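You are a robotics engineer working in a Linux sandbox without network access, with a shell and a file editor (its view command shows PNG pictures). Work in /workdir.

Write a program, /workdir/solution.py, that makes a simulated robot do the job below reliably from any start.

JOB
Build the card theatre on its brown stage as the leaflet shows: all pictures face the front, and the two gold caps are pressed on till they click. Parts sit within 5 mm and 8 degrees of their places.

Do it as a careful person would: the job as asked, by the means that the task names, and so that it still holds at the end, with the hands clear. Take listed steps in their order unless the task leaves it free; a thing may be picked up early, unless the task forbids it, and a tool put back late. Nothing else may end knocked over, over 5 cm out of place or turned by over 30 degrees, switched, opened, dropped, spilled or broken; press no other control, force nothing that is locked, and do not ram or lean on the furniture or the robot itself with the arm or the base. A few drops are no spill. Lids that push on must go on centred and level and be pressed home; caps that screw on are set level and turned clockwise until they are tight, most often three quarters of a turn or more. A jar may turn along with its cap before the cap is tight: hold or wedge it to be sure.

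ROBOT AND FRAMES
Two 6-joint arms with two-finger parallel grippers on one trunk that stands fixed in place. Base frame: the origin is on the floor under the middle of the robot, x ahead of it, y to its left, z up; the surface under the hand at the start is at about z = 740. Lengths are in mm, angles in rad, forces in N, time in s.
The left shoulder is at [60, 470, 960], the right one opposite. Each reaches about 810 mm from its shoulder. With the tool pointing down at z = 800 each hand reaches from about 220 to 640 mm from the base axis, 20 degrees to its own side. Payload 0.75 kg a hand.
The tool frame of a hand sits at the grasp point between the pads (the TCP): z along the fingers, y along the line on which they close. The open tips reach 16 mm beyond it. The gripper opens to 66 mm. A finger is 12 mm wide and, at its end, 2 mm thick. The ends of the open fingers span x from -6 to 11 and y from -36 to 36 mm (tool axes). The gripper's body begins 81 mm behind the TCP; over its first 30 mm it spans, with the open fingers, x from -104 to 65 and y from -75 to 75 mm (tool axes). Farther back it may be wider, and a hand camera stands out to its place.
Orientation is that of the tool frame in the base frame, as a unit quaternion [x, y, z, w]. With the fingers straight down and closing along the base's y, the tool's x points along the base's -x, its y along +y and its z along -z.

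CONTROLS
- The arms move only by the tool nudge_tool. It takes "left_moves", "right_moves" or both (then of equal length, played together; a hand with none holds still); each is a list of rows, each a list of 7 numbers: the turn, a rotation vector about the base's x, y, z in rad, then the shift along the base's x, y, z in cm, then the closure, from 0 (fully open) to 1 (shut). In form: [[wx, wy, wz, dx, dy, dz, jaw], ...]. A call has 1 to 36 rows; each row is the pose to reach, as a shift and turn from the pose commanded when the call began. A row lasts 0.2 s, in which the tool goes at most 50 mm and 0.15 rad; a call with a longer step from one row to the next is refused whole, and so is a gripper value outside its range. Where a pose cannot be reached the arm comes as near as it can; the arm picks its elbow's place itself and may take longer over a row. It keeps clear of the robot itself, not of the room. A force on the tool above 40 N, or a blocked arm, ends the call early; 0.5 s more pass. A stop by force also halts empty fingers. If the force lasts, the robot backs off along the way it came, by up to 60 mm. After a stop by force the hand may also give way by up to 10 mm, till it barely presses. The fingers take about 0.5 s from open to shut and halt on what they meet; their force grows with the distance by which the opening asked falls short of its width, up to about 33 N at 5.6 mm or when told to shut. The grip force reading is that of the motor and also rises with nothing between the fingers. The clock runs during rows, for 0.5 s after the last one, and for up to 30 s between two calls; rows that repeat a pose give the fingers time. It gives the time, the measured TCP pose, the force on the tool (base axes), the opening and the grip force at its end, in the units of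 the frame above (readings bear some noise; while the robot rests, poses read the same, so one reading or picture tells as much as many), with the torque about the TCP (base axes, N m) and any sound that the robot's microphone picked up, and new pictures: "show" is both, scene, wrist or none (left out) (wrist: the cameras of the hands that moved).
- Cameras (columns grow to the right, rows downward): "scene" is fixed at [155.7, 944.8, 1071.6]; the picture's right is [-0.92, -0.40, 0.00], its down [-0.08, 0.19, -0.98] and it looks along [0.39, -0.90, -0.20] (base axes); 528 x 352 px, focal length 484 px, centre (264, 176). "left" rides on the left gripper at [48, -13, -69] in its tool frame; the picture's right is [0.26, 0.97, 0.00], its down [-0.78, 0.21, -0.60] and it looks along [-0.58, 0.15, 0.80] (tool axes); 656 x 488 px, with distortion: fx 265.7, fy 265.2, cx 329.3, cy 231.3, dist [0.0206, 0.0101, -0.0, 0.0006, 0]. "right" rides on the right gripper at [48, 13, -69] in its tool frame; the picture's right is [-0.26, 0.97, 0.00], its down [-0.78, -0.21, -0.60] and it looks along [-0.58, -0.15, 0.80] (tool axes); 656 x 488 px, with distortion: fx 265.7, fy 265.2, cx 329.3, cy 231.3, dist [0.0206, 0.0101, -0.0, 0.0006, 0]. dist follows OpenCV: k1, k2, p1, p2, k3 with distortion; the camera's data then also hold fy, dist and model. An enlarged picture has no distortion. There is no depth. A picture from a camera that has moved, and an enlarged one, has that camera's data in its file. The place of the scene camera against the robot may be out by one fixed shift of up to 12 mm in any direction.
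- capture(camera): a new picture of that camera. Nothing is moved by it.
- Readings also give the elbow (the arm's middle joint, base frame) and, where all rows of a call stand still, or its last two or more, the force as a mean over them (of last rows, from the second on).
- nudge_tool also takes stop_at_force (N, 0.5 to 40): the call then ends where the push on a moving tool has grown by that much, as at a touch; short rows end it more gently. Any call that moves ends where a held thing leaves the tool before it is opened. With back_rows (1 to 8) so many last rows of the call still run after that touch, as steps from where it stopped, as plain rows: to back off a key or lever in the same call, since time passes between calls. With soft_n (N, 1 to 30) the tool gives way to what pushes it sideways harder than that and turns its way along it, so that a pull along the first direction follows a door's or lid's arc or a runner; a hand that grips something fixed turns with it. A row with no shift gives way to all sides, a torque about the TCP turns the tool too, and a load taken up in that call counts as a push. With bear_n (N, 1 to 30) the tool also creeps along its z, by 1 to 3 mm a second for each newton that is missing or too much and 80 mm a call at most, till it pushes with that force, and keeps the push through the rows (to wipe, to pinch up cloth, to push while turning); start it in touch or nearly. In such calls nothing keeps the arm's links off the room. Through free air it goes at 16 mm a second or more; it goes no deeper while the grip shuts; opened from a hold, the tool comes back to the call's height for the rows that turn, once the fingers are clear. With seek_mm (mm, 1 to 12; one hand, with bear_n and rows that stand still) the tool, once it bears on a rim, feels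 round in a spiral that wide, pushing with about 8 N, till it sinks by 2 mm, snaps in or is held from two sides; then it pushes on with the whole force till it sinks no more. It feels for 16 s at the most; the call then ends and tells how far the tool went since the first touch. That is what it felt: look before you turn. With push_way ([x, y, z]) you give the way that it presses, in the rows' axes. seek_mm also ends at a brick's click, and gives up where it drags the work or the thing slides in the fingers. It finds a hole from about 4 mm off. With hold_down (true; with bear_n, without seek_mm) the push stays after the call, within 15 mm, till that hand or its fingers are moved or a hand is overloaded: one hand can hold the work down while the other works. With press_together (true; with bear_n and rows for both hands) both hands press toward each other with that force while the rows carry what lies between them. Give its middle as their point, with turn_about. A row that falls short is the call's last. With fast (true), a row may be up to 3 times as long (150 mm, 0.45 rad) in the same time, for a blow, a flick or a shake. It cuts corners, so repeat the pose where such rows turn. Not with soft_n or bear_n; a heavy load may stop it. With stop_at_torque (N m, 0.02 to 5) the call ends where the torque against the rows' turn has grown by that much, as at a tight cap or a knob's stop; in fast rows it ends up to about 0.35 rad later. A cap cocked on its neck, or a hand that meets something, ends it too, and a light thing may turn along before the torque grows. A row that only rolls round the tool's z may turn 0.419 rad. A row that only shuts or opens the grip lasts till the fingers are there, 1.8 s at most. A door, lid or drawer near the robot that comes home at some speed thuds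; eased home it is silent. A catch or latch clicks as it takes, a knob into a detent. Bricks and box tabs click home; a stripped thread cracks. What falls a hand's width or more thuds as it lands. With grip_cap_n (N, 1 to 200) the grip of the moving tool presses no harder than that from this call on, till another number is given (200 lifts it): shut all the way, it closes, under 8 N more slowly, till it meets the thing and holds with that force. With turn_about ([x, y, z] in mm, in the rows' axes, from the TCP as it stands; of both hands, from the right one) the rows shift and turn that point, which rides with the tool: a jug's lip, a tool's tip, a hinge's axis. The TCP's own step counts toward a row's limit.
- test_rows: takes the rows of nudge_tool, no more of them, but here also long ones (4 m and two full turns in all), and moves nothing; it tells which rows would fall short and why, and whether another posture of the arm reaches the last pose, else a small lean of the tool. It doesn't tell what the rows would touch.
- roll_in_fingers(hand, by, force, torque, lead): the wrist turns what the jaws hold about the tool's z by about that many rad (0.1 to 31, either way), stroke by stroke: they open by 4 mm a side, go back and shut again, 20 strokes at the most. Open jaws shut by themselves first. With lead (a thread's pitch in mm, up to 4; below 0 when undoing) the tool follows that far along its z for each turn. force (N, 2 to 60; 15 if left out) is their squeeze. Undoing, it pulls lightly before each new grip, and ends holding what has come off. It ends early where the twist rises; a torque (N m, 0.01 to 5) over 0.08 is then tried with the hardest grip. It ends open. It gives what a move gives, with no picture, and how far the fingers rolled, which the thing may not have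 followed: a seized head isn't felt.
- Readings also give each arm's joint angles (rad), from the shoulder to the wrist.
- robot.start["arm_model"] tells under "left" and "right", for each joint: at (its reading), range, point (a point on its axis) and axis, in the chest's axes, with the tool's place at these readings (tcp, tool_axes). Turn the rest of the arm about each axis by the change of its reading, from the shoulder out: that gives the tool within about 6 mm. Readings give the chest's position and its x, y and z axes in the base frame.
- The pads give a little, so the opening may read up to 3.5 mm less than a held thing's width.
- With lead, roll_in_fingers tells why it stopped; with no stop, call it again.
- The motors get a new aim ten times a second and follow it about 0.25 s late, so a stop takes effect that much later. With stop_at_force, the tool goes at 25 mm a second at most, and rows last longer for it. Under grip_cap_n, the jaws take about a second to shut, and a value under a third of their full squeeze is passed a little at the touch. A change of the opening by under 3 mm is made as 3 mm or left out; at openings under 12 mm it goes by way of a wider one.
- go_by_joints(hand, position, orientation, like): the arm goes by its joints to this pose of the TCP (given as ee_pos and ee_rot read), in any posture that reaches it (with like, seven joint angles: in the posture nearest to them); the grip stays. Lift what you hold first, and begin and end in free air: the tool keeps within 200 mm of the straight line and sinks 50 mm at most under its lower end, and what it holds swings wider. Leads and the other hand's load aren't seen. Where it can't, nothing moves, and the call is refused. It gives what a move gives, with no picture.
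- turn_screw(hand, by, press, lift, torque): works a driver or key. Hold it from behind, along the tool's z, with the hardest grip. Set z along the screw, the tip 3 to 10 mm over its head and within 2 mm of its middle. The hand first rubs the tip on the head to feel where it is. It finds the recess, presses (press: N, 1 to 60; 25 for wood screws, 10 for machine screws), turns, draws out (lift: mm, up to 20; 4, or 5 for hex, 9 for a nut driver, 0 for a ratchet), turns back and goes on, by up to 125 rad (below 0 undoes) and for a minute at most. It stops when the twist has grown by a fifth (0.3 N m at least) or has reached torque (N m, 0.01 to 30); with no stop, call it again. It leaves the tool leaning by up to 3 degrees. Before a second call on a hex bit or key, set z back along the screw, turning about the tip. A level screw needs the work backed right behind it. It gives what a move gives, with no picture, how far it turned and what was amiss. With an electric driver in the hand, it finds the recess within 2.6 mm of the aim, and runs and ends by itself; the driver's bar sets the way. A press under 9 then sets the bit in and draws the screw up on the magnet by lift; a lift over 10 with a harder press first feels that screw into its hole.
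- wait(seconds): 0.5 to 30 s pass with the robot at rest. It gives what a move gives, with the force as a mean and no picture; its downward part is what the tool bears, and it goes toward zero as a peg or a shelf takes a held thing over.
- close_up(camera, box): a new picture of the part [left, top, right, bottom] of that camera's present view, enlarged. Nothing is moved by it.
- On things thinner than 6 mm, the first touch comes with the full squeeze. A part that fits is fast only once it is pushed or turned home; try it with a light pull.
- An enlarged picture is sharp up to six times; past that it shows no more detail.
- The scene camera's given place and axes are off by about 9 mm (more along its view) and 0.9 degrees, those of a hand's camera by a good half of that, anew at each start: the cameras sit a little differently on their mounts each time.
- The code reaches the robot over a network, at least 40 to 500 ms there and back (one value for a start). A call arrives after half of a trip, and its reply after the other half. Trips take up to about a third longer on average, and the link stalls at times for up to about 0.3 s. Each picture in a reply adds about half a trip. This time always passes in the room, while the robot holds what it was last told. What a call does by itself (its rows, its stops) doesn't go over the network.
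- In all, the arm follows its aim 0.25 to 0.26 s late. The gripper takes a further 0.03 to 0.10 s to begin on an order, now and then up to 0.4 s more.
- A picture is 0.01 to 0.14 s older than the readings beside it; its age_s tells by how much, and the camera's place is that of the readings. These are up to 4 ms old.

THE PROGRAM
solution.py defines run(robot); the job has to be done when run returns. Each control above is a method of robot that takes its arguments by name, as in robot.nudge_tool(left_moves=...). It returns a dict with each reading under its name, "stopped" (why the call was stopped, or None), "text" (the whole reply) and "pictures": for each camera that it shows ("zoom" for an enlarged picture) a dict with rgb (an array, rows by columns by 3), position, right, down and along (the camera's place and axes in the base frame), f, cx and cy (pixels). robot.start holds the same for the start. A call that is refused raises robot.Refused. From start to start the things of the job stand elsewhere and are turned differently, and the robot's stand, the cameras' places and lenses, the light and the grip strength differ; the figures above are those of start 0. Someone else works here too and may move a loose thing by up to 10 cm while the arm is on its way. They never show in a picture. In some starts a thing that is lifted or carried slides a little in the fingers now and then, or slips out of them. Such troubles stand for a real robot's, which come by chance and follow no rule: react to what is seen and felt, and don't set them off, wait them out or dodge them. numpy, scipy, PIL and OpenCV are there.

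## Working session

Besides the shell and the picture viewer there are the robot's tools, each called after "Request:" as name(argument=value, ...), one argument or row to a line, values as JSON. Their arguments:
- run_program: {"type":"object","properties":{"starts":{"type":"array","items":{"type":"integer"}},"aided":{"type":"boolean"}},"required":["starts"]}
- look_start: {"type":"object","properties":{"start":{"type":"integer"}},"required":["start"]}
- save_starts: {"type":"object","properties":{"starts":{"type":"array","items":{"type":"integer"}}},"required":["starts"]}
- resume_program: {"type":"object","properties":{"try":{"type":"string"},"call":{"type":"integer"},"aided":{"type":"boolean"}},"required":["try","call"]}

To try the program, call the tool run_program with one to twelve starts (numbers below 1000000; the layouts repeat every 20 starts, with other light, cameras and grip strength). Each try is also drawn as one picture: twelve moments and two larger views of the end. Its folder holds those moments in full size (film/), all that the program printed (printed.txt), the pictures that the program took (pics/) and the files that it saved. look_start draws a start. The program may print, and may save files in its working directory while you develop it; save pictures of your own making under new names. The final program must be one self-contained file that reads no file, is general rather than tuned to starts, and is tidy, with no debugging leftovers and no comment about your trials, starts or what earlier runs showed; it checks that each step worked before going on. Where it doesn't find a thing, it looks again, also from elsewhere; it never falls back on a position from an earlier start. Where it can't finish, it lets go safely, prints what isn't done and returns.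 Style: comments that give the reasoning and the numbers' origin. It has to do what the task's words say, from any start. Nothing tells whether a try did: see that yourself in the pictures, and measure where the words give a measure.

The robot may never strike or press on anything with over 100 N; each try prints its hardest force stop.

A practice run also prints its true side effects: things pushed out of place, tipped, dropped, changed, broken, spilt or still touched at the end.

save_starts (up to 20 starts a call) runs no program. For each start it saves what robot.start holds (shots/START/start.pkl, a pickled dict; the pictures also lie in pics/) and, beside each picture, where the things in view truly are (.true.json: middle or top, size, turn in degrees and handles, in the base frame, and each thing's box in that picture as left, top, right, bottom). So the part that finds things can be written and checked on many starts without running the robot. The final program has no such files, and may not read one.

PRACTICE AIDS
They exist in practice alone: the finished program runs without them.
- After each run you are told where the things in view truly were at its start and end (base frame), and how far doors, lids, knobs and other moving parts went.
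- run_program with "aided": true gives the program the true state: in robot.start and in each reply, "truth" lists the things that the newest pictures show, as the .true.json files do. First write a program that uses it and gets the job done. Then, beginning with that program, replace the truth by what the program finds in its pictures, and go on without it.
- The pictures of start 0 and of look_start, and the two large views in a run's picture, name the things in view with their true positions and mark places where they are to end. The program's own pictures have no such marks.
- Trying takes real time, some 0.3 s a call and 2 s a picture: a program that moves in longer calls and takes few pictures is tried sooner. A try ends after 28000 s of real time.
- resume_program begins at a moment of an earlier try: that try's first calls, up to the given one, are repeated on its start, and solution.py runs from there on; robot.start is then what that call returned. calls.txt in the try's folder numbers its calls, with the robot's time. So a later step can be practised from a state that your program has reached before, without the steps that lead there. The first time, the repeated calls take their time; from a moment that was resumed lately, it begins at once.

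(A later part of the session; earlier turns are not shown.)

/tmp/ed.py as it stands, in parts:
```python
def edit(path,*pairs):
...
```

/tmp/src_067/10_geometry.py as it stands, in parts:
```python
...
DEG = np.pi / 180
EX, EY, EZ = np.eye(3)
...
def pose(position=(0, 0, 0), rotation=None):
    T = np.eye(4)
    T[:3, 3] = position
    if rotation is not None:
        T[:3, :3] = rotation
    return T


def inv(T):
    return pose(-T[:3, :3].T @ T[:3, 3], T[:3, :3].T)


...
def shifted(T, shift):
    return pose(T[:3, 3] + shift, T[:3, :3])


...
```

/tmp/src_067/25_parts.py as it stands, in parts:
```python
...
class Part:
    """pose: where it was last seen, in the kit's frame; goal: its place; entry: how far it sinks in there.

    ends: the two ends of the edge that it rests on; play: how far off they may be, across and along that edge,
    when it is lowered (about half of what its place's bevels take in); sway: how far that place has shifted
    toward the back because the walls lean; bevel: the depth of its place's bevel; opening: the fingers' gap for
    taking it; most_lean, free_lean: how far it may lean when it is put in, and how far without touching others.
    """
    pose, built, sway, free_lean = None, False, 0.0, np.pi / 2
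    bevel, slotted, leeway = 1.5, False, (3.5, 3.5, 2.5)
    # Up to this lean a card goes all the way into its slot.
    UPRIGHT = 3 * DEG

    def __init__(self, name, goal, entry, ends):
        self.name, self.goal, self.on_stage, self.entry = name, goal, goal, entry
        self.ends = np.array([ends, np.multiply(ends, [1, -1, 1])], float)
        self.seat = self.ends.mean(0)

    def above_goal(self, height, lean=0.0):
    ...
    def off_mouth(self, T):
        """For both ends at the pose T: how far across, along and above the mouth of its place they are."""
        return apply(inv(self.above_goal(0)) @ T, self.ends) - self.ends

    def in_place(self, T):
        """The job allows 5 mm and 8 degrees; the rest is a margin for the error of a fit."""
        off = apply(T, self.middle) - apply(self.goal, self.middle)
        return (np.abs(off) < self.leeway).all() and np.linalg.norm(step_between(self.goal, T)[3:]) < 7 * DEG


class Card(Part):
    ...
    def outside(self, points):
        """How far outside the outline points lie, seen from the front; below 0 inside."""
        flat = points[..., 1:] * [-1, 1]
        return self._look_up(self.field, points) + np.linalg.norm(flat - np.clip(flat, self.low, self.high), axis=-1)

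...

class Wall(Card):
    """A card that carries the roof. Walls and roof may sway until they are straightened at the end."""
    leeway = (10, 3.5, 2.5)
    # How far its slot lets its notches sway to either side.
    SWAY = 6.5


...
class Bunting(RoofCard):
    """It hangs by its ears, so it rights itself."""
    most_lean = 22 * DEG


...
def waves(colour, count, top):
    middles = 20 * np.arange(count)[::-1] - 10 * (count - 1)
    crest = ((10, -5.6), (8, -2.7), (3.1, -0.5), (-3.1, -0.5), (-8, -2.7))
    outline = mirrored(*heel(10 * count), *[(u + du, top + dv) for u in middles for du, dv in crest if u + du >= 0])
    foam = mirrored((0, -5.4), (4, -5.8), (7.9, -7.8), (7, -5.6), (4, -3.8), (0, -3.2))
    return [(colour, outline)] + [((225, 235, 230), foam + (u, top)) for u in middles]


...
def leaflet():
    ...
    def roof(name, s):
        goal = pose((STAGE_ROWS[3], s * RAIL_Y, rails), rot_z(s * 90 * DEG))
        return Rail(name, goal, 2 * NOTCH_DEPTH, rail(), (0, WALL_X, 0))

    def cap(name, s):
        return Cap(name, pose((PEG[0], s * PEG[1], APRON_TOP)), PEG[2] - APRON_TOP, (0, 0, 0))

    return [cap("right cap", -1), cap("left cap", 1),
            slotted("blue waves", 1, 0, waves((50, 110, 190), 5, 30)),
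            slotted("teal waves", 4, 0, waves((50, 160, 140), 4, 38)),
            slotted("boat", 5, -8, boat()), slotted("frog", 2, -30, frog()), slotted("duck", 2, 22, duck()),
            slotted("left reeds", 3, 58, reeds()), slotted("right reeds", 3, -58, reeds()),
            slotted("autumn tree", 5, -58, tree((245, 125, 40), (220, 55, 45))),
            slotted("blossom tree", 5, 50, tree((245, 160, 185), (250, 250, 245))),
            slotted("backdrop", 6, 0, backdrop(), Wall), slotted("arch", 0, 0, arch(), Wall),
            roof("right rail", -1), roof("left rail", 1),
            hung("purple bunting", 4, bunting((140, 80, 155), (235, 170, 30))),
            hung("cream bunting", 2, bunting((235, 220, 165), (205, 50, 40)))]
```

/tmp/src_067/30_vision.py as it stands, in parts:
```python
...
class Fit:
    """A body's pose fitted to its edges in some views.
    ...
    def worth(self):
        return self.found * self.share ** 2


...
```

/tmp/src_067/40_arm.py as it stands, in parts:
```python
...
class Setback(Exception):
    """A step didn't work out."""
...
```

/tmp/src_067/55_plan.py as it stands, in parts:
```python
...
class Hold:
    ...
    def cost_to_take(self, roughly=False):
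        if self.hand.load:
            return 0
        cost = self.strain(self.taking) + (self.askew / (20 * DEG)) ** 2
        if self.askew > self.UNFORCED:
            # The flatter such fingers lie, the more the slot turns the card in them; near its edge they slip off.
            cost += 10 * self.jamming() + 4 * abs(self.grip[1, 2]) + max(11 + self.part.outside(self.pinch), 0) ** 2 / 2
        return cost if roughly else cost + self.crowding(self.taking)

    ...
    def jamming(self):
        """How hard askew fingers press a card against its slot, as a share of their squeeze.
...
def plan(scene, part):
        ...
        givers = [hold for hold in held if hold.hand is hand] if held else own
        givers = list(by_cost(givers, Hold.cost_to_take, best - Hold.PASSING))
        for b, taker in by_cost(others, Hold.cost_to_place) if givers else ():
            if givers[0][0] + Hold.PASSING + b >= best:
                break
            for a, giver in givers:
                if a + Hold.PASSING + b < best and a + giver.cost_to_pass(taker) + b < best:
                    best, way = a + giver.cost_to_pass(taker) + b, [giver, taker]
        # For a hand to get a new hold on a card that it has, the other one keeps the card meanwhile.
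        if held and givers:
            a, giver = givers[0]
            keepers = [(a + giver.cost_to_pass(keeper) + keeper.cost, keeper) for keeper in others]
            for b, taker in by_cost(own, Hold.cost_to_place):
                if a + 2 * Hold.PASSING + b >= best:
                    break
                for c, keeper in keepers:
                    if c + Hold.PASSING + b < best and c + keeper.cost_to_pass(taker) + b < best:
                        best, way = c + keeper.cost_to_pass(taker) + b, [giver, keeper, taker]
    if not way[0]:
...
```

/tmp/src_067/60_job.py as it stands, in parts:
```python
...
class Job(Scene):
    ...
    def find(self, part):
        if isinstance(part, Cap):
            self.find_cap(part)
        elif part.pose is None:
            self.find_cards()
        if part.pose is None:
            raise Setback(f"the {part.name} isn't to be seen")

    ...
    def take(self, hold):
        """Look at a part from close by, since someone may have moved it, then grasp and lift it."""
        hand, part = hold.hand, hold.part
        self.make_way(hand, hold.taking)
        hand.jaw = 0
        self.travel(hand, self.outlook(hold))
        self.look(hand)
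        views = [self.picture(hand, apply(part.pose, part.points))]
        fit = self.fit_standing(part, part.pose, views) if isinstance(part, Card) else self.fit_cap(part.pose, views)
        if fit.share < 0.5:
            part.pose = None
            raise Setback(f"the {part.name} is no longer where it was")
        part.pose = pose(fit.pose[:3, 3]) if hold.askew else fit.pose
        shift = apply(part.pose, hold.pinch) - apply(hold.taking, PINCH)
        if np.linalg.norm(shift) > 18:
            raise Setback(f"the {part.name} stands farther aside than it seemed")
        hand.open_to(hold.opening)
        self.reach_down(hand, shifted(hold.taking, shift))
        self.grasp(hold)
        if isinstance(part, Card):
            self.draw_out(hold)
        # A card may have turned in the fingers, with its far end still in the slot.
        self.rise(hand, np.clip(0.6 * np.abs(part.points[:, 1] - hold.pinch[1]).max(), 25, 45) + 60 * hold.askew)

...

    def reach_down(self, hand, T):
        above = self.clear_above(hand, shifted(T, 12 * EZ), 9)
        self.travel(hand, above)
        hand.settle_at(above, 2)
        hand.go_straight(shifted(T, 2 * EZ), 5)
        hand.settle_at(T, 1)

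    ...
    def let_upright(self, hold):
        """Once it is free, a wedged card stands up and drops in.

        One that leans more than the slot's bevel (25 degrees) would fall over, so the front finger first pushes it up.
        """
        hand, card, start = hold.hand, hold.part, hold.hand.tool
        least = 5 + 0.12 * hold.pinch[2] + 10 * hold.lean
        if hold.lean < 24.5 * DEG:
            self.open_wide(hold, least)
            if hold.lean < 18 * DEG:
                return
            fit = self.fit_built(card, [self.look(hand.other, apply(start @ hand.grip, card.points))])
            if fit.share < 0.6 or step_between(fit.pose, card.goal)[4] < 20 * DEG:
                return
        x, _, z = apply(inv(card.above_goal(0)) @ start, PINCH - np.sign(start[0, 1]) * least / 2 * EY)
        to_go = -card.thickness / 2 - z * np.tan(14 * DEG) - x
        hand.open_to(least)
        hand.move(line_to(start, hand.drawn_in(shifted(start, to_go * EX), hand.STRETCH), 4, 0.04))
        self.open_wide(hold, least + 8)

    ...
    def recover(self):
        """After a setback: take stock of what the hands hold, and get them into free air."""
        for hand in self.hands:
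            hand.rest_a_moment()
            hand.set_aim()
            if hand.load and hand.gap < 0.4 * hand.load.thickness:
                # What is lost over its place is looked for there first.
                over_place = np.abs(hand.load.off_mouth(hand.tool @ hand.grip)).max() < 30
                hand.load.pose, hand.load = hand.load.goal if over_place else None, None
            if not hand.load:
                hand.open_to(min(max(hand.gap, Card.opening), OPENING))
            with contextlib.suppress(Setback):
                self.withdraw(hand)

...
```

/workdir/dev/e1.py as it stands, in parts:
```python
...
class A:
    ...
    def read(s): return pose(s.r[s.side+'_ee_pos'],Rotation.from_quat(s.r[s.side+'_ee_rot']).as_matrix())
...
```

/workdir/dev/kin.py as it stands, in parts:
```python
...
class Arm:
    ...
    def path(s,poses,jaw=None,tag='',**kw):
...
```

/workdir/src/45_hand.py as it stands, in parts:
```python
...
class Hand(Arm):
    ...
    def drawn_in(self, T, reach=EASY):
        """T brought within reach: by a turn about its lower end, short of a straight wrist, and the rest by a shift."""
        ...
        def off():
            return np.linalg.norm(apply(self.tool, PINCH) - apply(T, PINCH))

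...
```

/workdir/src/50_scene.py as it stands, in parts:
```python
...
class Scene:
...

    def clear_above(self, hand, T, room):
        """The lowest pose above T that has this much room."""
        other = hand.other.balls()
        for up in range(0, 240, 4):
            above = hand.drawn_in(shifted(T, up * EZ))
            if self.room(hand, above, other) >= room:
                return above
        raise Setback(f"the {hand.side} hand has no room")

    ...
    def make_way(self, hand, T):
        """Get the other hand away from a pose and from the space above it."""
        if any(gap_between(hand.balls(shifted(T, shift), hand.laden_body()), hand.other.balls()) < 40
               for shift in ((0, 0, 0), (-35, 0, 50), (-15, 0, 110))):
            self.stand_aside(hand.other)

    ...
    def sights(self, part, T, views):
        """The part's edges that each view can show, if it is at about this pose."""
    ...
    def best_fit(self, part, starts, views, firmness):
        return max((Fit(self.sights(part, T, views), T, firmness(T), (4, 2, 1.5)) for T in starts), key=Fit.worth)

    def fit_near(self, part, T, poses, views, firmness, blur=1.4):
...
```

```bash
cd /workdir && cat > /tmp/e.py <<'EOF'
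exec(open('/workdir/dev/ed.py').read())
edit('src/55_plan.py',
("""            # The flatter such fingers lie, the more the slot turns the card in them; near its edge they slip off.
            cost += 10 * self.jamming() + 4 * abs(self.grip[1, 2]) + max(11 + self.part.outside(self.pinch), 0) ** 2 / 2
""",
"""            # The flatter such fingers lie, the more they twist the card's foot, which then leaves the slot with a jerk.
            # Near the card's edge they would slip off.
            cost += 10 * self.jamming() + 22 * self.grip[1, 2] ** 2
            cost += max(11 + self.part.outside(self.pinch), 0) ** 2 / 2
"""),
("""        # For a hand to get a new hold on a card that it has, the other one keeps the card meanwhile.
        if held and givers:
""",
"""        # For a hand to change its hold on a card, the other one keeps the card meanwhile.
        if givers:
"""))
edit('src/25_parts.py',
("""    taking it; most_lean, free_lean: how far it may lean when it is put in, and how far without touching others.
""","""    taking it; most_lean, free_lean: how far it may lean when it is put in, and how far without touching others;
    repeats: the shifts along it by which most of its picture falls on itself.
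"""),
("""    bevel, slotted, leeway = 1.5, False, (3.5, 3.5, 2.5)
""","""    bevel, slotted, leeway, repeats = 1.5, False, (3.5, 3.5, 2.5), ()
"""),
("""class Wall(Card):
""","""class Waves(Card):
    repeats = (-40, -20, 20, 40)


class Wall(Card):
"""),
("""    most_lean = 22 * DEG
""","""    most_lean, repeats = 22 * DEG, (-54, -36, -18, 18, 36, 54)
"""),
("waves((50, 110, 190), 5, 30)),","waves((50, 110, 190), 5, 30), Waves),"),
("waves((50, 160, 140), 4, 38)),","waves((50, 160, 140), 4, 38), Waves),"))
edit('src/50_scene.py',
("""        return max((Fit(self.sights(part, T, views), T, firmness(T), (4, 2, 1.5)) for T in starts), key=Fit.worth)
""","""        \"\"\"The best fit from some poses, the expected one first.\"\"\"
        def fit_from(T):
            return Fit(self.sights(part, T, views), T, firmness(T), (4, 2, 1.5))

        best = max(map(fit_from, starts), key=Fit.worth)
        if not part.repeats:
            return best
        # Only a row's ends tell which flag or wave is which. Where neither shows, the pose expected has to decide.
        return max((fit_from(best.pose @ pose(y * EY)) for y in (0, *part.repeats)),
                   key=lambda fit: fit.worth() * (1 - abs((inv(starts[0]) @ fit.pose)[1, 3]) / 400))
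"""))
EOF
python3 /tmp/e.py && dev/build.sh && time python3 dev/p3.py '[(600,35),(600,-65),(550,85),(550,-65)]' 'range(11,13)'; cat dev/fake.py | head -40
```

```text
2217 solution.py
(600, 35) bac:lt24(10,119)d17>rt56(-34,119)d16>lt56(85,118)d18a26j0.15L15 arc:rt16(-65,119)d17a29j0.11L14
(600, -65) bac:lt24(10,119)d17>rt56(-85,118)d18a32j0.15L14 arc:rt8(-31,118)d18a27j0.15L9
(550, 85) bac:lt48(27,116)d19a5j0.32L7 arc:rt48(-27,116)d19a6j0.27
(550, -65) bac:lt64(80,113)d20L14 arc:rt32(1,111)d20
exec(open('/workdir/dev/lib.py').read())
RACKPOS={'blue waves':(-110,317),'duck':(-110,206),'left reeds':(-55,212),'blossom tree':(-55,312),'left rail':(0,272),'purple bunting':(55,272),'backdrop':(110,272),
'teal waves':(-110,-212),'frog':(-110,-292),'boat':(-110,-352),'right reeds':(-55,-212),'autumn tree':(-55,-312),'right rail':(0,-272),'cream bunting':(55,-272),'arch':(110,-272)}
class R0:
    start=pickle.load(open('/workdir/shots/0/start.pkl','rb'))
def fake(xy,cls=None):
    sc=(cls or Scene)(R0); sc.calibration.kit=pose((*xy,756)); sc.surveyed=True
    for p in sc.parts: p.pose=pose((*RACKPOS[p.name],4)) if p.name in RACKPOS else pose((-130,np.sign(p.goal[1,3])*60,0))
    return sc
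def desc(h): return f"{h.hand.side[0]} t{np.degrees(np.arccos(-h.grip[2,2])):.0f} ({h.pinch[1]:.0f},{h.pinch[2]:.0f}) a{h.askew/DEG:.0f} L{h.lean/DEG:.0f}"
_fake=fake
def fake(xy,cls=None):
    sc=_fake(xy,cls)
    for h in sc.hands: h.q=inverse(h.shoulder,pose((350,380*h.sign,1080),rot_z(-h.sign*45*DEG)@FINGERS_DOWN))
    return sc
real	0m29.024s
user	0m29.016s
sys	0m0.200s
```

```bash
cd /workdir && cat > dev/w5.py <<'EOF'
import glob,re,sys,os
lo=int(sys.argv[1])
def nums(s): return [float(x) for x in re.findall(r'-?\d+\.?\d*',s)]
rows=[]
for f in sorted(glob.glob('/workdir/runs/*/log.txt')):
    run=os.path.basename(os.path.dirname(f))
    if int(run[:3])<lo: continue
    for seg in ('\n'+open(f).read()).split('\n== ')[1:]:
        name=seg.split('\n')[0].split(' t')[0][:-2]
        if 'bunting' in name or '> relax' not in seg: continue
        a,b=seg.split('> relax',1)
        lean=-nums(re.findall(r'rot \[(.*?)\]',a)[-1])[1]
        if lean<float(sys.argv[2]): continue
        ev=''
        for l in b.split('\n'):
            s=l.strip()
            if s.startswith('> let_up'): ev+=' push'
            elif s.startswith('BUILT'):
                n=nums(s.split('#')[1]); ev+=f' B{n[2]:.1f}/{-n[7]:.0f}'
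            elif s.startswith('SETBACK'): ev+=' SETBACK'; break
        rows.append((lean,f"{lean:.1f} {name[:7]} {run[:3]}_{run[9:]}{ev}"))
print('; '.join(r for _,r in sorted(rows)))
EOF
python3 dev/w5.py 59 19
```

```text
19.1 autu 064_80 B1.0/-3 B1.0/-3; 19.3 right r 059_60 B1.0/-2 B1.0/1; 19.4 boat 064_76 B0.9/1 B0.9/1; 19.8 right r 064_80 B1.0/1 B1.0/1; 19.8 teal wa 059_64 B0.9/0 B0.9/0; 20.3 right r 068_3023 B1.0/1 B1.0/1; 20.5 teal wa 064_104 B0.9/0 B0.9/0; 20.6 right r 059_63 B1.0/-2 B1.0/-2; 20.7 right r 064_103 B1.0/-3 B1.0/-2; 20.7 right r 067_203 B1.0/1 B1.0/0; 20.8 right r 059_83 B1.0/-1 B1.0/-1; 20.9 right r 068_3032 B1.0/-0 B1.0/2; 21.3 right r 066_103 B0.9/-1 B1.0/-1; 21.3 right r 067_212 B1.0/-0 B1.0/-1; 21.6 teal wa 064_103 B0.9/0 B0.9/0; 21.7 teal wa 059_102 B0.9/0 B0.9/-0; 21.8 teal wa 059_82 B1.0/0 B1.0/0; 21.8 teal wa 067_203 B0.9/1 B0.9/1; 21.9 right r 066_112 B1.0/-3 B1.0/-3; 21.9 teal wa 067_204 B0.9/1 B0.9/1; 22.1 right r 064_104 B1.0/-2 B1.0/-3; 22.1 teal wa 059_63 B0.9/22 push B0.9/0; 22.1 teal wa 059_83 B0.9/0 B0.9/0; 22.1 teal wa 064_122 B1.0/0 B1.0/0; 22.1 teal wa 068_3024 B0.9/1 B0.9/1; 22.3 right r 067_204 B1.0/1 B1.0/1; 22.5 right r 068_3024 B1.0/0 B1.0/-0; 22.6 right r 059_64 B1.0/-3 B1.0/-2; 22.7 autu 059_83 B1.0/-3 B1.0/-3; 22.7 autu 068_3023 B1.0/0 B1.0/1; 22.8 autu 059_63 B1.0/1 B1.0/1; 22.8 autu 067_203 B1.0/0 B1.0/1; 22.8 right r 059_72 B1.0/0 B1.0/0; 22.9 autu 064_103 B1.0/-3 B1.0/-3; 23.1 teal wa 066_142 B0.9/0 B0.9/0; 23.2 teal wa 066_103 B0.9/1 B0.9/1; 23.5 autu 066_112 B1.0/-3 B1.0/-3; 23.6 teal wa 067_202 B0.9/0 B0.9/0; 23.7 left re 059_82 B1.0/-0 B1.0/0; 23.8 left re 064_122 B1.0/-1 B1.0/1; 23.8 teal wa 068_3022 B0.4/23 B0.4/-6 B1.0/24 B0.9/26 SETBACK; 23.9 autu 059_72 B1.0/0 B1.0/-3; 24.0 autu 066_103 B1.0/0 B1.0/0; 24.0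 left re 067_202 B1.0/-2 B1.0/-2; 24.0 teal wa 068_3023 B0.9/0 B0.9/0; 24.1 left re 059_102 B0.9/2 B1.0/0; 24.2 autu 067_212 B1.0/28 push B1.0/3; 24.4 autu 068_3032 B1.0/2 B1.0/2; 24.4 boat 059_102 B1.0/2 B1.0/2; 24.6 autu 064_104 B1.0/-3 B1.0/-3; 24.6 autu 068_3024 B1.0/0 B1.0/0; 24.6 boat 067_202 B0.8/1 B0.8/1; 24.6 left re 066_142 B1.0/-3 B1.0/-3; 24.6 teal wa 059_72 B0.9/0 B0.9/0; 24.9 autu 059_64 B1.0/-3 B1.0/-3; 24.9 autu 067_204 B1.0/0 B1.0/0; 25.0 boat 059_82 B0.9/1 B0.9/1; 25.0 boat 066_142 B0.8/1 B0.8/1; 25.6 boat 064_122 push B1.0/1; 25.7 teal wa 067_212 push B0.9/0; 25.8 teal wa 068_3032 push B0.9/0; 26.9 teal wa 066_112 push B0.9/0; 28.0 boat 068_3035 push B0.9/3; 28.8 bloss 059_82 push B1.0/-0; 29.7 boat 059_64 push B1.0/3; 30.0 boat 064_104 push B1.0/1; 30.2 bloss 059_102 push B0.9/1; 30.2 bloss 064_122 push B0.9/-1; 30.3 boat 066_103 push B1.0/3; 30.3 boat 067_204 push B1.0/3; 30.8 boat 064_103 push B1.0/4; 30.9 bloss 067_202 push B1.0/3; 31.1 boat 059_83 push B1.0/4; 31.1 boat 068_3023 push B1.0/2; 31.1 boat 068_3024 push B0.9/1; 31.2 boat 067_203 push B1.0/2; 31.3 boat 059_63 push B1.0/4; 32.1 bloss 066_142 push B1.0/2; 33.0 boat 067_212 push B1.0/1; 34.2 boat 066_112 push B0.9/2; 34.4 boat 059_72 push B0.9/1; 35.3 boat 068_3032 push B1.0/1
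```

```bash
cd /workdir && cat > /tmp/e.py <<'EOF'
exec(open('/workdir/dev/ed.py').read())
edit('src/25_parts.py',
("""    def in_place(self, T):
""","""    def lose(self, T):
        \"\"\"Note that it has left the pose T. What is lost at its place may have dropped in, and is looked for there.\"\"\"
        self.pose = self.goal if np.abs(self.off_mouth(T)).max() < 30 else None

    def in_place(self, T):
"""))
edit('src/60_job.py',
("""        if part.pose is None:
            raise Setback(f"the {part.name} isn't to be seen")
""","""        if part.pose is None:
            part.lose(part.goal)
            raise Setback(f"the {part.name} isn't to be seen")
"""),
("""            part.pose = None
            raise Setback(f"the {part.name} is no longer where it was")
""","""            part.lose(part.pose)
            raise Setback(f"the {part.name} is no longer where it was")
"""),
("""        self.reach_down(hand, shifted(hold.taking, shift))
""","""        self.reach_down(hand, shifted(hold.taking, shift), part.pose[:3, 2])
"""),
("""    def reach_down(self, hand, T):
        above = self.clear_above(hand, shifted(T, 12 * EZ), 9)
""","""    def reach_down(self, hand, T, up=EZ):
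        above = self.clear_above(hand, shifted(T, 12 * up), 9, up)
"""),
("""            if fit.share < 0.6 or step_between""","""            if fit.share < 0.3 or step_between"""),
("""                # What is lost over its place is looked for there first.
                over_place = np.abs(hand.load.off_mouth(hand.tool @ hand.grip)).max() < 30
                hand.load.pose, hand.load = hand.load.goal if over_place else None, None
""","""                hand.load.lose(hand.tool @ hand.grip)
                hand.load = None
"""))
edit('src/50_scene.py',
("""    def clear_above(self, hand, T, room):
""","""    def clear_above(self, hand, T, room, up=EZ):
"""),
("""        for up in range(0, 240, 4):
            above = hand.drawn_in(shifted(T, up * EZ))
""","""        for height in range(0, 240, 4):
            above = hand.drawn_in(shifted(T, height * up))
"""))
EOF
python3 /tmp/e.py; grep -h " stand " runs/06[678]_*/log.txt | grep -v "backdrop\|arch" | python3 -c "
import sys,re,collections
d=collections.defaultdict(list)
for l in sys.stdin:
    n=l.split('#')[0].split()[1:]; v=[float(x) for x in re.findall(r'-?\d+\.?\d*',l.split('[')[1])]
    d[' '.join(n)].append(v[4])
import numpy as np
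for k,v in d.items(): print(k,np.percentile(v,[0,10,50,90,100]).round(1))
"
```

```text
left reeds [-0.9 -0.6  0.1  0.5  1.1]
blossom tree [-1.  -0.8 -0.2  0.1  0.1]
duck [-1.2 -1.   0.1  0.7  1. ]
blue waves [-2.  -1.5 -0.7  0.2  1.7]
left rail [-5.3 -3.4 -1.7  0.5  1.9]
purple bunting [-1.5 -0.8 -0.   0.9  1.5]
right reeds [-2.5 -0.7 -0.1  0.5  1.2]
autumn tree [-1.  -0.7 -0.1  0.2  0.3]
frog [-1.2 -0.6  0.   0.4  0.5]
boat [-1.3 -1.   0.   0.7  1.1]
teal waves [-2.8 -1.7 -0.3  0.4 25.5]
right rail [-7.2 -3.3 -0.8  2.7  3.8]
cream bunting [-6.8 -3.8 -1.   3.8  7.7]
```

```bash
cd /workdir && cat > /tmp/e.py <<'EOF'
exec(open('/workdir/dev/ed.py').read())
edit('src/60_job.py',
("""        hand, part = hold.hand, hold.part
        self.make_way(hand, hold.taking)
""","""        hand, part, up = hold.hand, hold.part, hold.part.pose[:3, 2]
        self.make_way(hand, hold.taking)
"""),
("shifted(hold.taking, shift), part.pose[:3, 2])","shifted(hold.taking, shift), up)"))
EOF
python3 /tmp/e.py; dev/build.sh dev/dbg.py dev/trace.py dev/e20.py; awk 'length>120' src/*.py
```

```text
2386 solution.py
```

Request:
run_program(
  starts=[3022,3023,3032,3038,3030,3044,3043,3052],
)

```text
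start 3022: the program ran to its end; ended at 1331 s after 879 calls; force stops 0; side effects: none; picture: runs/069_start3022/film.png
truly, at the start (base frame, mm): blue waves card middle [490.0, 252.0, 775.0], turned -90.0 degrees; teal waves card middle [490.0, -277.0, 779.0], turned -90.0 degrees; duck figure middle [490.0, 140.0, 790.0], turned -90.0 degrees; frog figure middle [490.0, -357.0, 787.0], turned -90.0 degrees; boat figure middle [490.0, -417.0, 797.0], turned -90.0 degrees; reeds card middle [545.0, 147.0, 800.0], turned -90.0 degrees; reeds card middle [545.0, -277.0, 800.0], turned -90.0 degrees; blossom tree middle [543.0, 247.0, 808.0], turned -90.0 degrees; autumn tree middle [544.0, -377.0, 808.0], turned -90.0 degrees; backdrop middle [708.0, 207.0, 827.0], turned -90.0 degrees; curtain arch middle [713.0, -337.0, 827.0], turned -90.0 degrees; roof rail middle [600.0, 207.0, 773.0], turned -90.0 degrees; roof rail middle [600.0, -337.0, 773.0], turned -90.0 degrees; purple bunting card middle [655.0, 207.0, 779.0], turned -90.0 degrees; cream bunting card middle [655.0, -337.0, 779.0], turned -90.0 degrees; footlight cap middle [460.0, 27.0, 765.0], turned 95.0 degrees
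truly, at the end (base frame, mm): blue waves card middle [589.0, -65.0, 776.0], turned -90.0 degrees; teal waves card middle [652.0, -64.0, 780.0], turned -90.0 degrees; duck figure middle [610.0, -44.0, 791.0], turned -90.0 degrees; frog figure middle [610.0, -94.0, 788.0], turned -90.0 degrees; boat figure middle [671.0, -72.0, 798.0], turned -90.0 degrees; reeds card middle [633.0, -6.0, 801.0], turned -90.0 degrees; reeds card middle [631.0, -122.0, 801.0], turned -90.0 degrees; blossom tree middle [673.0, -14.0, 809.0], turned -90.0 degrees; autumn tree middle [673.0, -122.0, 809.0], turned -90.0 degrees; backdrop middle [694.0, -64.0, 828.0], turned -90.0 degrees; curtain arch middle [568.0, -65.0, 828.0], turned -90.0 degrees; roof rail middle [631.0, 14.0, 891.0], turned 0.0 degrees; roof rail middle [630.0, -142.0, 891.0], turned -180.0 degrees; purple bunting card middle [652.0, -64.0, 892.0], turned -90.0 degrees; cream bunting card middle [610.0, -64.0, 892.0], turned -90.0 degrees; footlight cap middle [541.0, -29.0, 776.0], turned 96.0 degrees
Trying again: the right cap doesn't click
The theatre is built.

start 3023: the program ran to its end; ended at 1336 s after 852 calls; force stops 0; side effects: none; picture: runs/069_start3023/film.png
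truly, at the start (base frame, mm): blue waves card middle [490.0, 352.0, 775.0], turned -90.0 degrees; teal waves card middle [490.0, -177.0, 779.0], turned -90.0 degrees; duck figure middle [490.0, 239.0, 790.0], turned -90.0 degrees; frog figure middle [490.0, -257.0, 787.0], turned -90.0 degrees; reeds card middle [545.0, 247.0, 800.0], turned -90.0 degrees; reeds card middle [545.0, -177.0, 800.0], turned -90.0 degrees; blossom tree middle [543.0, 347.0, 808.0], turned -90.0 degrees; autumn tree middle [543.0, -277.0, 808.0], turned -90.0 degrees; backdrop middle [708.0, 307.0, 827.0], turned -90.0 degrees; curtain arch middle [713.0, -237.0, 827.0], turned -90.0 degrees; roof rail middle [600.0, 307.0, 773.0], turned -90.0 degrees; roof rail middle [600.0, -237.0, 773.0], turned -90.0 degrees; purple bunting card middle [655.0, 307.0, 779.0], turned -90.0 degrees; cream bunting card middle [655.0, -237.0, 779.0], turned -90.0 degrees; footlight cap middle [475.0, 119.0, 765.0], turned -90.0 degrees; footlight cap middle [475.0, -49.0, 765.0], turned -90.0 degrees
truly, at the end (base frame, mm): blue waves card middle [589.0, 35.0, 776.0], turned -90.0 degrees; teal waves card middle [652.0, 35.0, 780.0], turned -90.0 degrees; duck figure middle [610.0, 55.0, 791.0], turned -90.0 degrees; frog figure middle [610.0, 5.0, 788.0], turned -90.0 degrees; boat figure middle [671.0, 27.0, 798.0], turned -90.0 degrees; reeds card middle [630.0, 93.0, 801.0], turned -90.0 degrees; reeds card middle [629.0, -23.0, 801.0], turned -90.0 degrees; blossom tree middle [670.0, 85.0, 809.0], turned -90.0 degrees; autumn tree middle [673.0, -24.0, 809.0], turned -90.0 degrees; backdrop middle [693.0, 34.0, 828.0], turned -90.0 degrees; curtain arch middle [568.0, 34.0, 828.0],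 turned -90.0 degrees; roof rail middle [630.0, 112.0, 891.0], turned 0.0 degrees; roof rail middle [631.0, -44.0, 891.0], turned 180.0 degrees; purple bunting card middle [651.0, 33.0, 892.0], turned -90.0 degrees; cream bunting card middle [609.0, 35.0, 892.0], turned -90.0 degrees; footlight cap middle [541.0, 70.0, 776.0], turned -90.0 degrees
The theatre is built.

start 3032: the program ran to its end; ended at 1612 s after 962 calls; force stops 0; side effects: none; picture: runs/069_start3032/film.png
truly, at the start (base frame, mm): blue waves card middle [490.0, 352.0, 775.0], turned -90.0 degrees; teal waves card middle [490.0, -177.0, 779.0], turned -90.0 degrees; duck figure middle [490.0, 239.0, 790.0], turned -90.0 degrees; frog figure middle [490.0, -257.0, 787.0], turned -90.0 degrees; boat figure middle [490.0, -317.0, 797.0], turned -90.0 degrees; reeds card middle [545.0, 247.0, 800.0], turned -90.0 degrees; reeds card middle [545.0, -177.0, 800.0], turned -90.0 degrees; blossom tree middle [543.0, 347.0, 808.0], turned -90.0 degrees; autumn tree middle [543.0, -277.0, 808.0], turned -90.0 degrees; backdrop middle [708.0, 307.0, 827.0], turned -90.0 degrees; curtain arch middle [713.0, -237.0, 827.0], turned -90.0 degrees; roof rail middle [600.0, 307.0, 773.0], turned -90.0 degrees; roof rail middle [600.0, -237.0, 773.0], turned -90.0 degrees; purple bunting card middle [655.0, 307.0, 779.0], turned -90.0 degrees; cream bunting card middle [655.0, -237.0, 779.0], turned -90.0 degrees; footlight cap middle [460.0, 75.0, 765.0], turned -153.0 degrees
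truly, at the end (base frame, mm): blue waves card middle [588.0, 36.0, 776.0], turned -90.0 degrees; teal waves card middle [651.0, 36.0, 780.0], turned -90.0 degrees; duck figure middle [609.0, 56.0, 791.0], turned -90.0 degrees; frog figure middle [609.0, 5.0, 788.0], turned -90.0 degrees; boat figure middle [672.0, 28.0, 798.0], turned -90.0 degrees; reeds card middle [630.0, 94.0, 801.0], turned -90.0 degrees; reeds card middle [630.0, -22.0, 801.0], turned -90.0 degrees; blossom tree middle [674.0, 86.0, 809.0], turned -90.0 degrees; autumn tree middle [674.0, -23.0, 809.0], turned -90.0 degrees; backdrop middle [693.0, 36.0, 828.0], turned -90.0 degrees; curtain arch middle [567.0, 36.0, 828.0], turned -90.0 degrees; roof rail middle [630.0, 114.0, 891.0], turned 0.0 degrees; roof rail middle [630.0, -42.0, 891.0], turned 180.0 degrees; purple bunting card middle [652.0, 35.0, 892.0], turned -90.0 degrees; cream bunting card middle [610.0, 36.0, 892.0], turned -90.0 degrees; footlight cap middle [540.0, 71.0, 776.0], turned -153.0 degrees
Trying again: the arch isn't in its place
Trying again: the right rail has shifted in the fingers
The theatre is built.

start 3038: the program ran to its end; ended at 1249 s after 767 calls; force stops 0; side effects: none; picture: runs/069_start3038/film.png
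truly, at the start (base frame, mm): blue waves card middle [340.0, 352.0, 775.0], turned -90.0 degrees; teal waves card middle [340.0, -177.0, 779.0], turned -90.0 degrees; duck figure middle [340.0, 239.0, 790.0], turned -90.0 degrees; frog figure middle [340.0, -257.0, 787.0], turned -90.0 degrees; boat figure middle [340.0, -317.0, 797.0], turned -90.0 degrees; reeds card middle [395.0, 247.0, 800.0], turned -90.0 degrees; reeds card middle [395.0, -177.0, 800.0], turned -90.0 degrees; blossom tree middle [393.0, 347.0, 808.0], turned -90.0 degrees; autumn tree middle [393.0, -277.0, 808.0], turned -90.0 degrees; backdrop middle [558.0, 307.0, 827.0], turned -90.0 degrees; curtain arch middle [563.0, -237.0, 827.0], turned -90.0 degrees; roof rail middle [450.0, 307.0, 773.0], turned -90.0 degrees; roof rail middle [450.0, -237.0, 773.0], turned -90.0 degrees; purple bunting card middle [505.0, 307.0, 779.0], turned -90.0 degrees; cream bunting card middle [505.0, -237.0, 779.0], turned -90.0 degrees; footlight cap middle [325.0, 119.0, 765.0], turned -90.0 degrees
truly, at the end (base frame, mm): blue waves card middle [439.0, 35.0, 776.0], turned -90.0 degrees; teal waves card middle [502.0, 36.0, 780.0], turned -90.0 degrees; duck figure middle [460.0, 55.0, 791.0], turned -90.0 degrees; frog figure middle [460.0, 6.0, 788.0], turned -91.0 degrees; boat figure middle [523.0, 28.0, 798.0], turned -90.0 degrees; reeds card middle [481.0, 93.0, 801.0], turned -90.0 degrees; reeds card middle [481.0, -22.0, 801.0], turned -90.0 degrees; blossom tree middle [525.0, 86.0, 809.0], turned -90.0 degrees; autumn tree middle [523.0, -22.0, 809.0], turned -90.0 degrees; backdrop middle [543.0, 36.0, 828.0], turned -90.0 degrees; curtain arch middle [418.0, 36.0, 828.0], turned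 -90.0 degrees; roof rail middle [480.0, 114.0, 891.0], turned 0.0 degrees; roof rail middle [480.0, -43.0, 891.0], turned 180.0 degrees; purple bunting card middle [501.0, 35.0, 892.0], turned -90.0 degrees; cream bunting card middle [459.0, 36.0, 892.0], turned -90.0 degrees; footlight cap middle [391.0, 71.0, 776.0], turned -91.0 degrees
The theatre is built.

start 3030: the program ran to its end; ended at 1170 s after 731 calls; force stops 0; side effects: none; picture: runs/069_start3030/film.png
truly, at the start (base frame, mm): blue waves card middle [390.0, 402.0, 775.0], turned -90.0 degrees; teal waves card middle [390.0, -127.0, 779.0], turned -90.0 degrees; duck figure middle [390.0, 289.0, 790.0], turned -90.0 degrees; frog figure middle [390.0, -207.0, 787.0], turned -90.0 degrees; boat figure middle [390.0, -267.0, 797.0], turned -90.0 degrees; reeds card middle [445.0, 297.0, 800.0], turned -90.0 degrees; reeds card middle [445.0, -127.0, 800.0], turned -90.0 degrees; blossom tree middle [443.0, 397.0, 808.0], turned -90.0 degrees; autumn tree middle [443.0, -227.0, 808.0], turned -90.0 degrees; backdrop middle [608.0, 357.0, 827.0], turned -90.0 degrees; curtain arch middle [613.0, -187.0, 827.0], turned -90.0 degrees; roof rail middle [500.0, 357.0, 773.0], turned -90.0 degrees; roof rail middle [500.0, -187.0, 773.0], turned -90.0 degrees; purple bunting card middle [555.0, 357.0, 779.0], turned -90.0 degrees; cream bunting card middle [555.0, -187.0, 779.0], turned -90.0 degrees; footlight cap middle [375.0, 169.0, 765.0], turned -90.0 degrees
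truly, at the end (base frame, mm): blue waves card middle [489.0, 84.0, 776.0], turned -90.0 degrees; teal waves card middle [552.0, 84.0, 780.0], turned -90.0 degrees; duck figure middle [510.0, 103.0, 791.0], turned -90.0 degrees; frog figure middle [510.0, 55.0, 788.0], turned -90.0 degrees; boat figure middle [573.0, 76.0, 798.0], turned -89.0 degrees; reeds card middle [531.0, 142.0, 801.0], turned -90.0 degrees; reeds card middle [531.0, 26.0, 801.0], turned -90.0 degrees; blossom tree middle [571.0, 135.0, 809.0], turned -90.0 degrees; autumn tree middle [572.0, 26.0, 809.0], turned -90.0 degrees; backdrop middle [593.0, 85.0, 828.0], turned -90.0 degrees; curtain arch middle [468.0, 85.0, 828.0], turned -90.0 degrees; roof rail middle [530.0, 163.0, 891.0], turned 0.0 degrees; roof rail middle [531.0, 7.0, 891.0], turned -180.0 degrees; purple bunting card middle [551.0, 84.0, 892.0], turned -90.0 degrees; cream bunting card middle [509.0, 86.0, 892.0], turned -90.0 degrees; footlight cap middle [441.0, 119.0, 776.0], turned -90.0 degrees
The theatre is built.

start 3044: the program ran to its end; ended at 1468 s after 865 calls; force stops 0; side effects: none; picture: runs/069_start3044/film.png
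truly, at the start (base frame, mm): blue waves card middle [490.0, 352.0, 775.0], turned -90.0 degrees; teal waves card middle [490.0, -177.0, 779.0], turned -90.0 degrees; duck figure middle [490.0, 239.0, 790.0], turned -90.0 degrees; frog figure middle [490.0, -257.0, 787.0], turned -90.0 degrees; boat figure middle [490.0, -317.0, 797.0], turned -90.0 degrees; reeds card middle [545.0, 247.0, 800.0], turned -90.0 degrees; reeds card middle [545.0, -177.0, 800.0], turned -90.0 degrees; blossom tree middle [543.0, 347.0, 808.0], turned -90.0 degrees; autumn tree middle [543.0, -277.0, 808.0], turned -90.0 degrees; backdrop middle [708.0, 307.0, 827.0], turned -90.0 degrees; curtain arch middle [713.0, -237.0, 827.0], turned -90.0 degrees; roof rail middle [600.0, 307.0, 773.0], turned -90.0 degrees; roof rail middle [600.0, -237.0, 773.0], turned -90.0 degrees; purple bunting card middle [655.0, 307.0, 779.0], turned -90.0 degrees; cream bunting card middle [655.0, -237.0, 779.0], turned -90.0 degrees; footlight cap middle [476.0, 68.0, 765.0], turned 57.0 degrees
truly, at the end (base frame, mm): blue waves card middle [588.0, 35.0, 776.0], turned -90.0 degrees; teal waves card middle [651.0, 35.0, 780.0], turned -90.0 degrees; duck figure middle [609.0, 55.0, 791.0], turned -90.0 degrees; frog figure middle [609.0, 5.0, 788.0], turned -90.0 degrees; boat figure middle [673.0, 27.0, 798.0], turned -90.0 degrees; reeds card middle [630.0, 93.0, 801.0], turned -90.0 degrees; reeds card middle [631.0, -23.0, 801.0], turned -90.0 degrees; blossom tree middle [670.0, 85.0, 809.0], turned -90.0 degrees; autumn tree middle [673.0, -23.0, 809.0], turned -90.0 degrees; backdrop middle [693.0, 36.0, 828.0], turned -90.0 degrees; curtain arch middle [567.0, 36.0, 828.0], turned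 -90.0 degrees; roof rail middle [630.0, 114.0, 891.0], turned 0.0 degrees; roof rail middle [630.0, -42.0, 891.0], turned 180.0 degrees; purple bunting card middle [651.0, 36.0, 892.0], turned -90.0 degrees; cream bunting card middle [610.0, 37.0, 892.0], turned -90.0 degrees; footlight cap middle [540.0, 70.0, 776.0], turned 57.0 degrees
Trying again: the arch isn't in its place
The theatre is built.

start 3043: the program ran to its end; ended at 1290 s after 821 calls; force stops 0; side effects: none; picture: runs/069_start3043/film.png
truly, at the start (base frame, mm): blue waves card middle [490.0, 352.0, 775.0], turned -90.0 degrees; teal waves card middle [490.0, -177.0, 779.0], turned -90.0 degrees; duck figure middle [490.0, 240.0, 790.0], turned -90.0 degrees; frog figure middle [490.0, -257.0, 787.0], turned -90.0 degrees; boat figure middle [490.0, -317.0, 797.0], turned -90.0 degrees; reeds card middle [545.0, 247.0, 800.0], turned -90.0 degrees; reeds card middle [545.0, -177.0, 800.0], turned -90.0 degrees; blossom tree middle [543.0, 347.0, 808.0], turned -90.0 degrees; autumn tree middle [544.0, -277.0, 808.0], turned -90.0 degrees; backdrop middle [708.0, 307.0, 827.0], turned -90.0 degrees; curtain arch middle [713.0, -237.0, 827.0], turned -90.0 degrees; roof rail middle [600.0, 307.0, 773.0], turned -90.0 degrees; roof rail middle [600.0, -237.0, 773.0], turned -90.0 degrees; purple bunting card middle [655.0, 307.0, 779.0], turned -90.0 degrees; cream bunting card middle [655.0, -237.0, 779.0], turned -90.0 degrees; footlight cap middle [475.0, 119.0, 765.0], turned -90.0 degrees
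truly, at the end (base frame, mm): blue waves card middle [588.0, 36.0, 776.0], turned -90.0 degrees; teal waves card middle [652.0, 36.0, 780.0], turned -90.0 degrees; duck figure middle [609.0, 56.0, 791.0], turned -90.0 degrees; frog figure middle [609.0, 5.0, 788.0], turned -90.0 degrees; boat figure middle [671.0, 27.0, 798.0], turned -90.0 degrees; reeds card middle [631.0, 94.0, 801.0], turned -90.0 degrees; reeds card middle [631.0, -22.0, 801.0], turned -90.0 degrees; blossom tree middle [674.0, 85.0, 809.0], turned -90.0 degrees; autumn tree middle [674.0, -23.0, 809.0], turned -90.0 degrees; backdrop middle [694.0, 36.0, 828.0], turned -90.0 degrees; curtain arch middle [568.0, 35.0, 828.0], turned -90.0 degrees; roof rail middle [631.0, 113.0, 891.0], turned 0.0 degrees; roof rail middle [631.0, -43.0, 891.0], turned -180.0 degrees; purple bunting card middle [652.0, 35.0, 892.0], turned -90.0 degrees; cream bunting card middle [610.0, 35.0, 892.0], turned -90.0 degrees; footlight cap middle [541.0, 71.0, 776.0], turned -90.0 degrees
The theatre is built.

start 3052: the program ran to its end; ended at 1382 s after 902 calls; force stops 0; side effects: none; picture: runs/069_start3052/film.png
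truly, at the start (base frame, mm): blue waves card middle [490.0, 352.0, 775.0], turned -90.0 degrees; teal waves card middle [490.0, -177.0, 779.0], turned -90.0 degrees; duck figure middle [490.0, 239.0, 790.0], turned -90.0 degrees; frog figure middle [490.0, -257.0, 787.0], turned -90.0 degrees; boat figure middle [490.0, -317.0, 797.0], turned -90.0 degrees; reeds card middle [545.0, 247.0, 800.0], turned -90.0 degrees; reeds card middle [545.0, -177.0, 800.0], turned -90.0 degrees; blossom tree middle [543.0, 347.0, 808.0], turned -90.0 degrees; autumn tree middle [543.0, -277.0, 808.0], turned -90.0 degrees; backdrop middle [708.0, 307.0, 827.0], turned -90.0 degrees; curtain arch middle [713.0, -237.0, 827.0], turned -90.0 degrees; roof rail middle [600.0, 307.0, 773.0], turned -90.0 degrees; roof rail middle [600.0, -237.0, 773.0], turned -90.0 degrees; purple bunting card middle [655.0, 307.0, 779.0], turned -90.0 degrees; cream bunting card middle [655.0, -237.0, 779.0], turned -90.0 degrees; footlight cap middle [460.0, 75.0, 765.0], turned -153.0 degrees
truly, at the end (base frame, mm): blue waves card middle [589.0, 35.0, 776.0], turned -90.0 degrees; teal waves card middle [652.0, 35.0, 780.0], turned -90.0 degrees; duck figure middle [610.0, 55.0, 791.0], turned -90.0 degrees; frog figure middle [610.0, 5.0, 788.0], turned -90.0 degrees; boat figure middle [673.0, 27.0, 798.0], turned -90.0 degrees; reeds card middle [631.0, 93.0, 801.0], turned -90.0 degrees; reeds card middle [631.0, -23.0, 801.0], turned -90.0 degrees; blossom tree middle [671.0, 86.0, 809.0], turned -90.0 degrees; autumn tree middle [671.0, -23.0, 809.0], turned -90.0 degrees; backdrop middle [694.0, 36.0, 828.0], turned -90.0 degrees; curtain arch middle [568.0, 35.0, 828.0], turned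 -90.0 degrees; roof rail middle [631.0, 114.0, 891.0], turned 0.0 degrees; roof rail middle [631.0, -42.0, 891.0], turned -180.0 degrees; purple bunting card middle [652.0, 34.0, 892.0], turned -90.0 degrees; cream bunting card middle [610.0, 35.0, 892.0], turned -90.0 degrees; footlight cap middle [541.0, 70.0, 776.0], turned -155.0 degrees
Trying again: the arch isn't in its place
The theatre is built.
```

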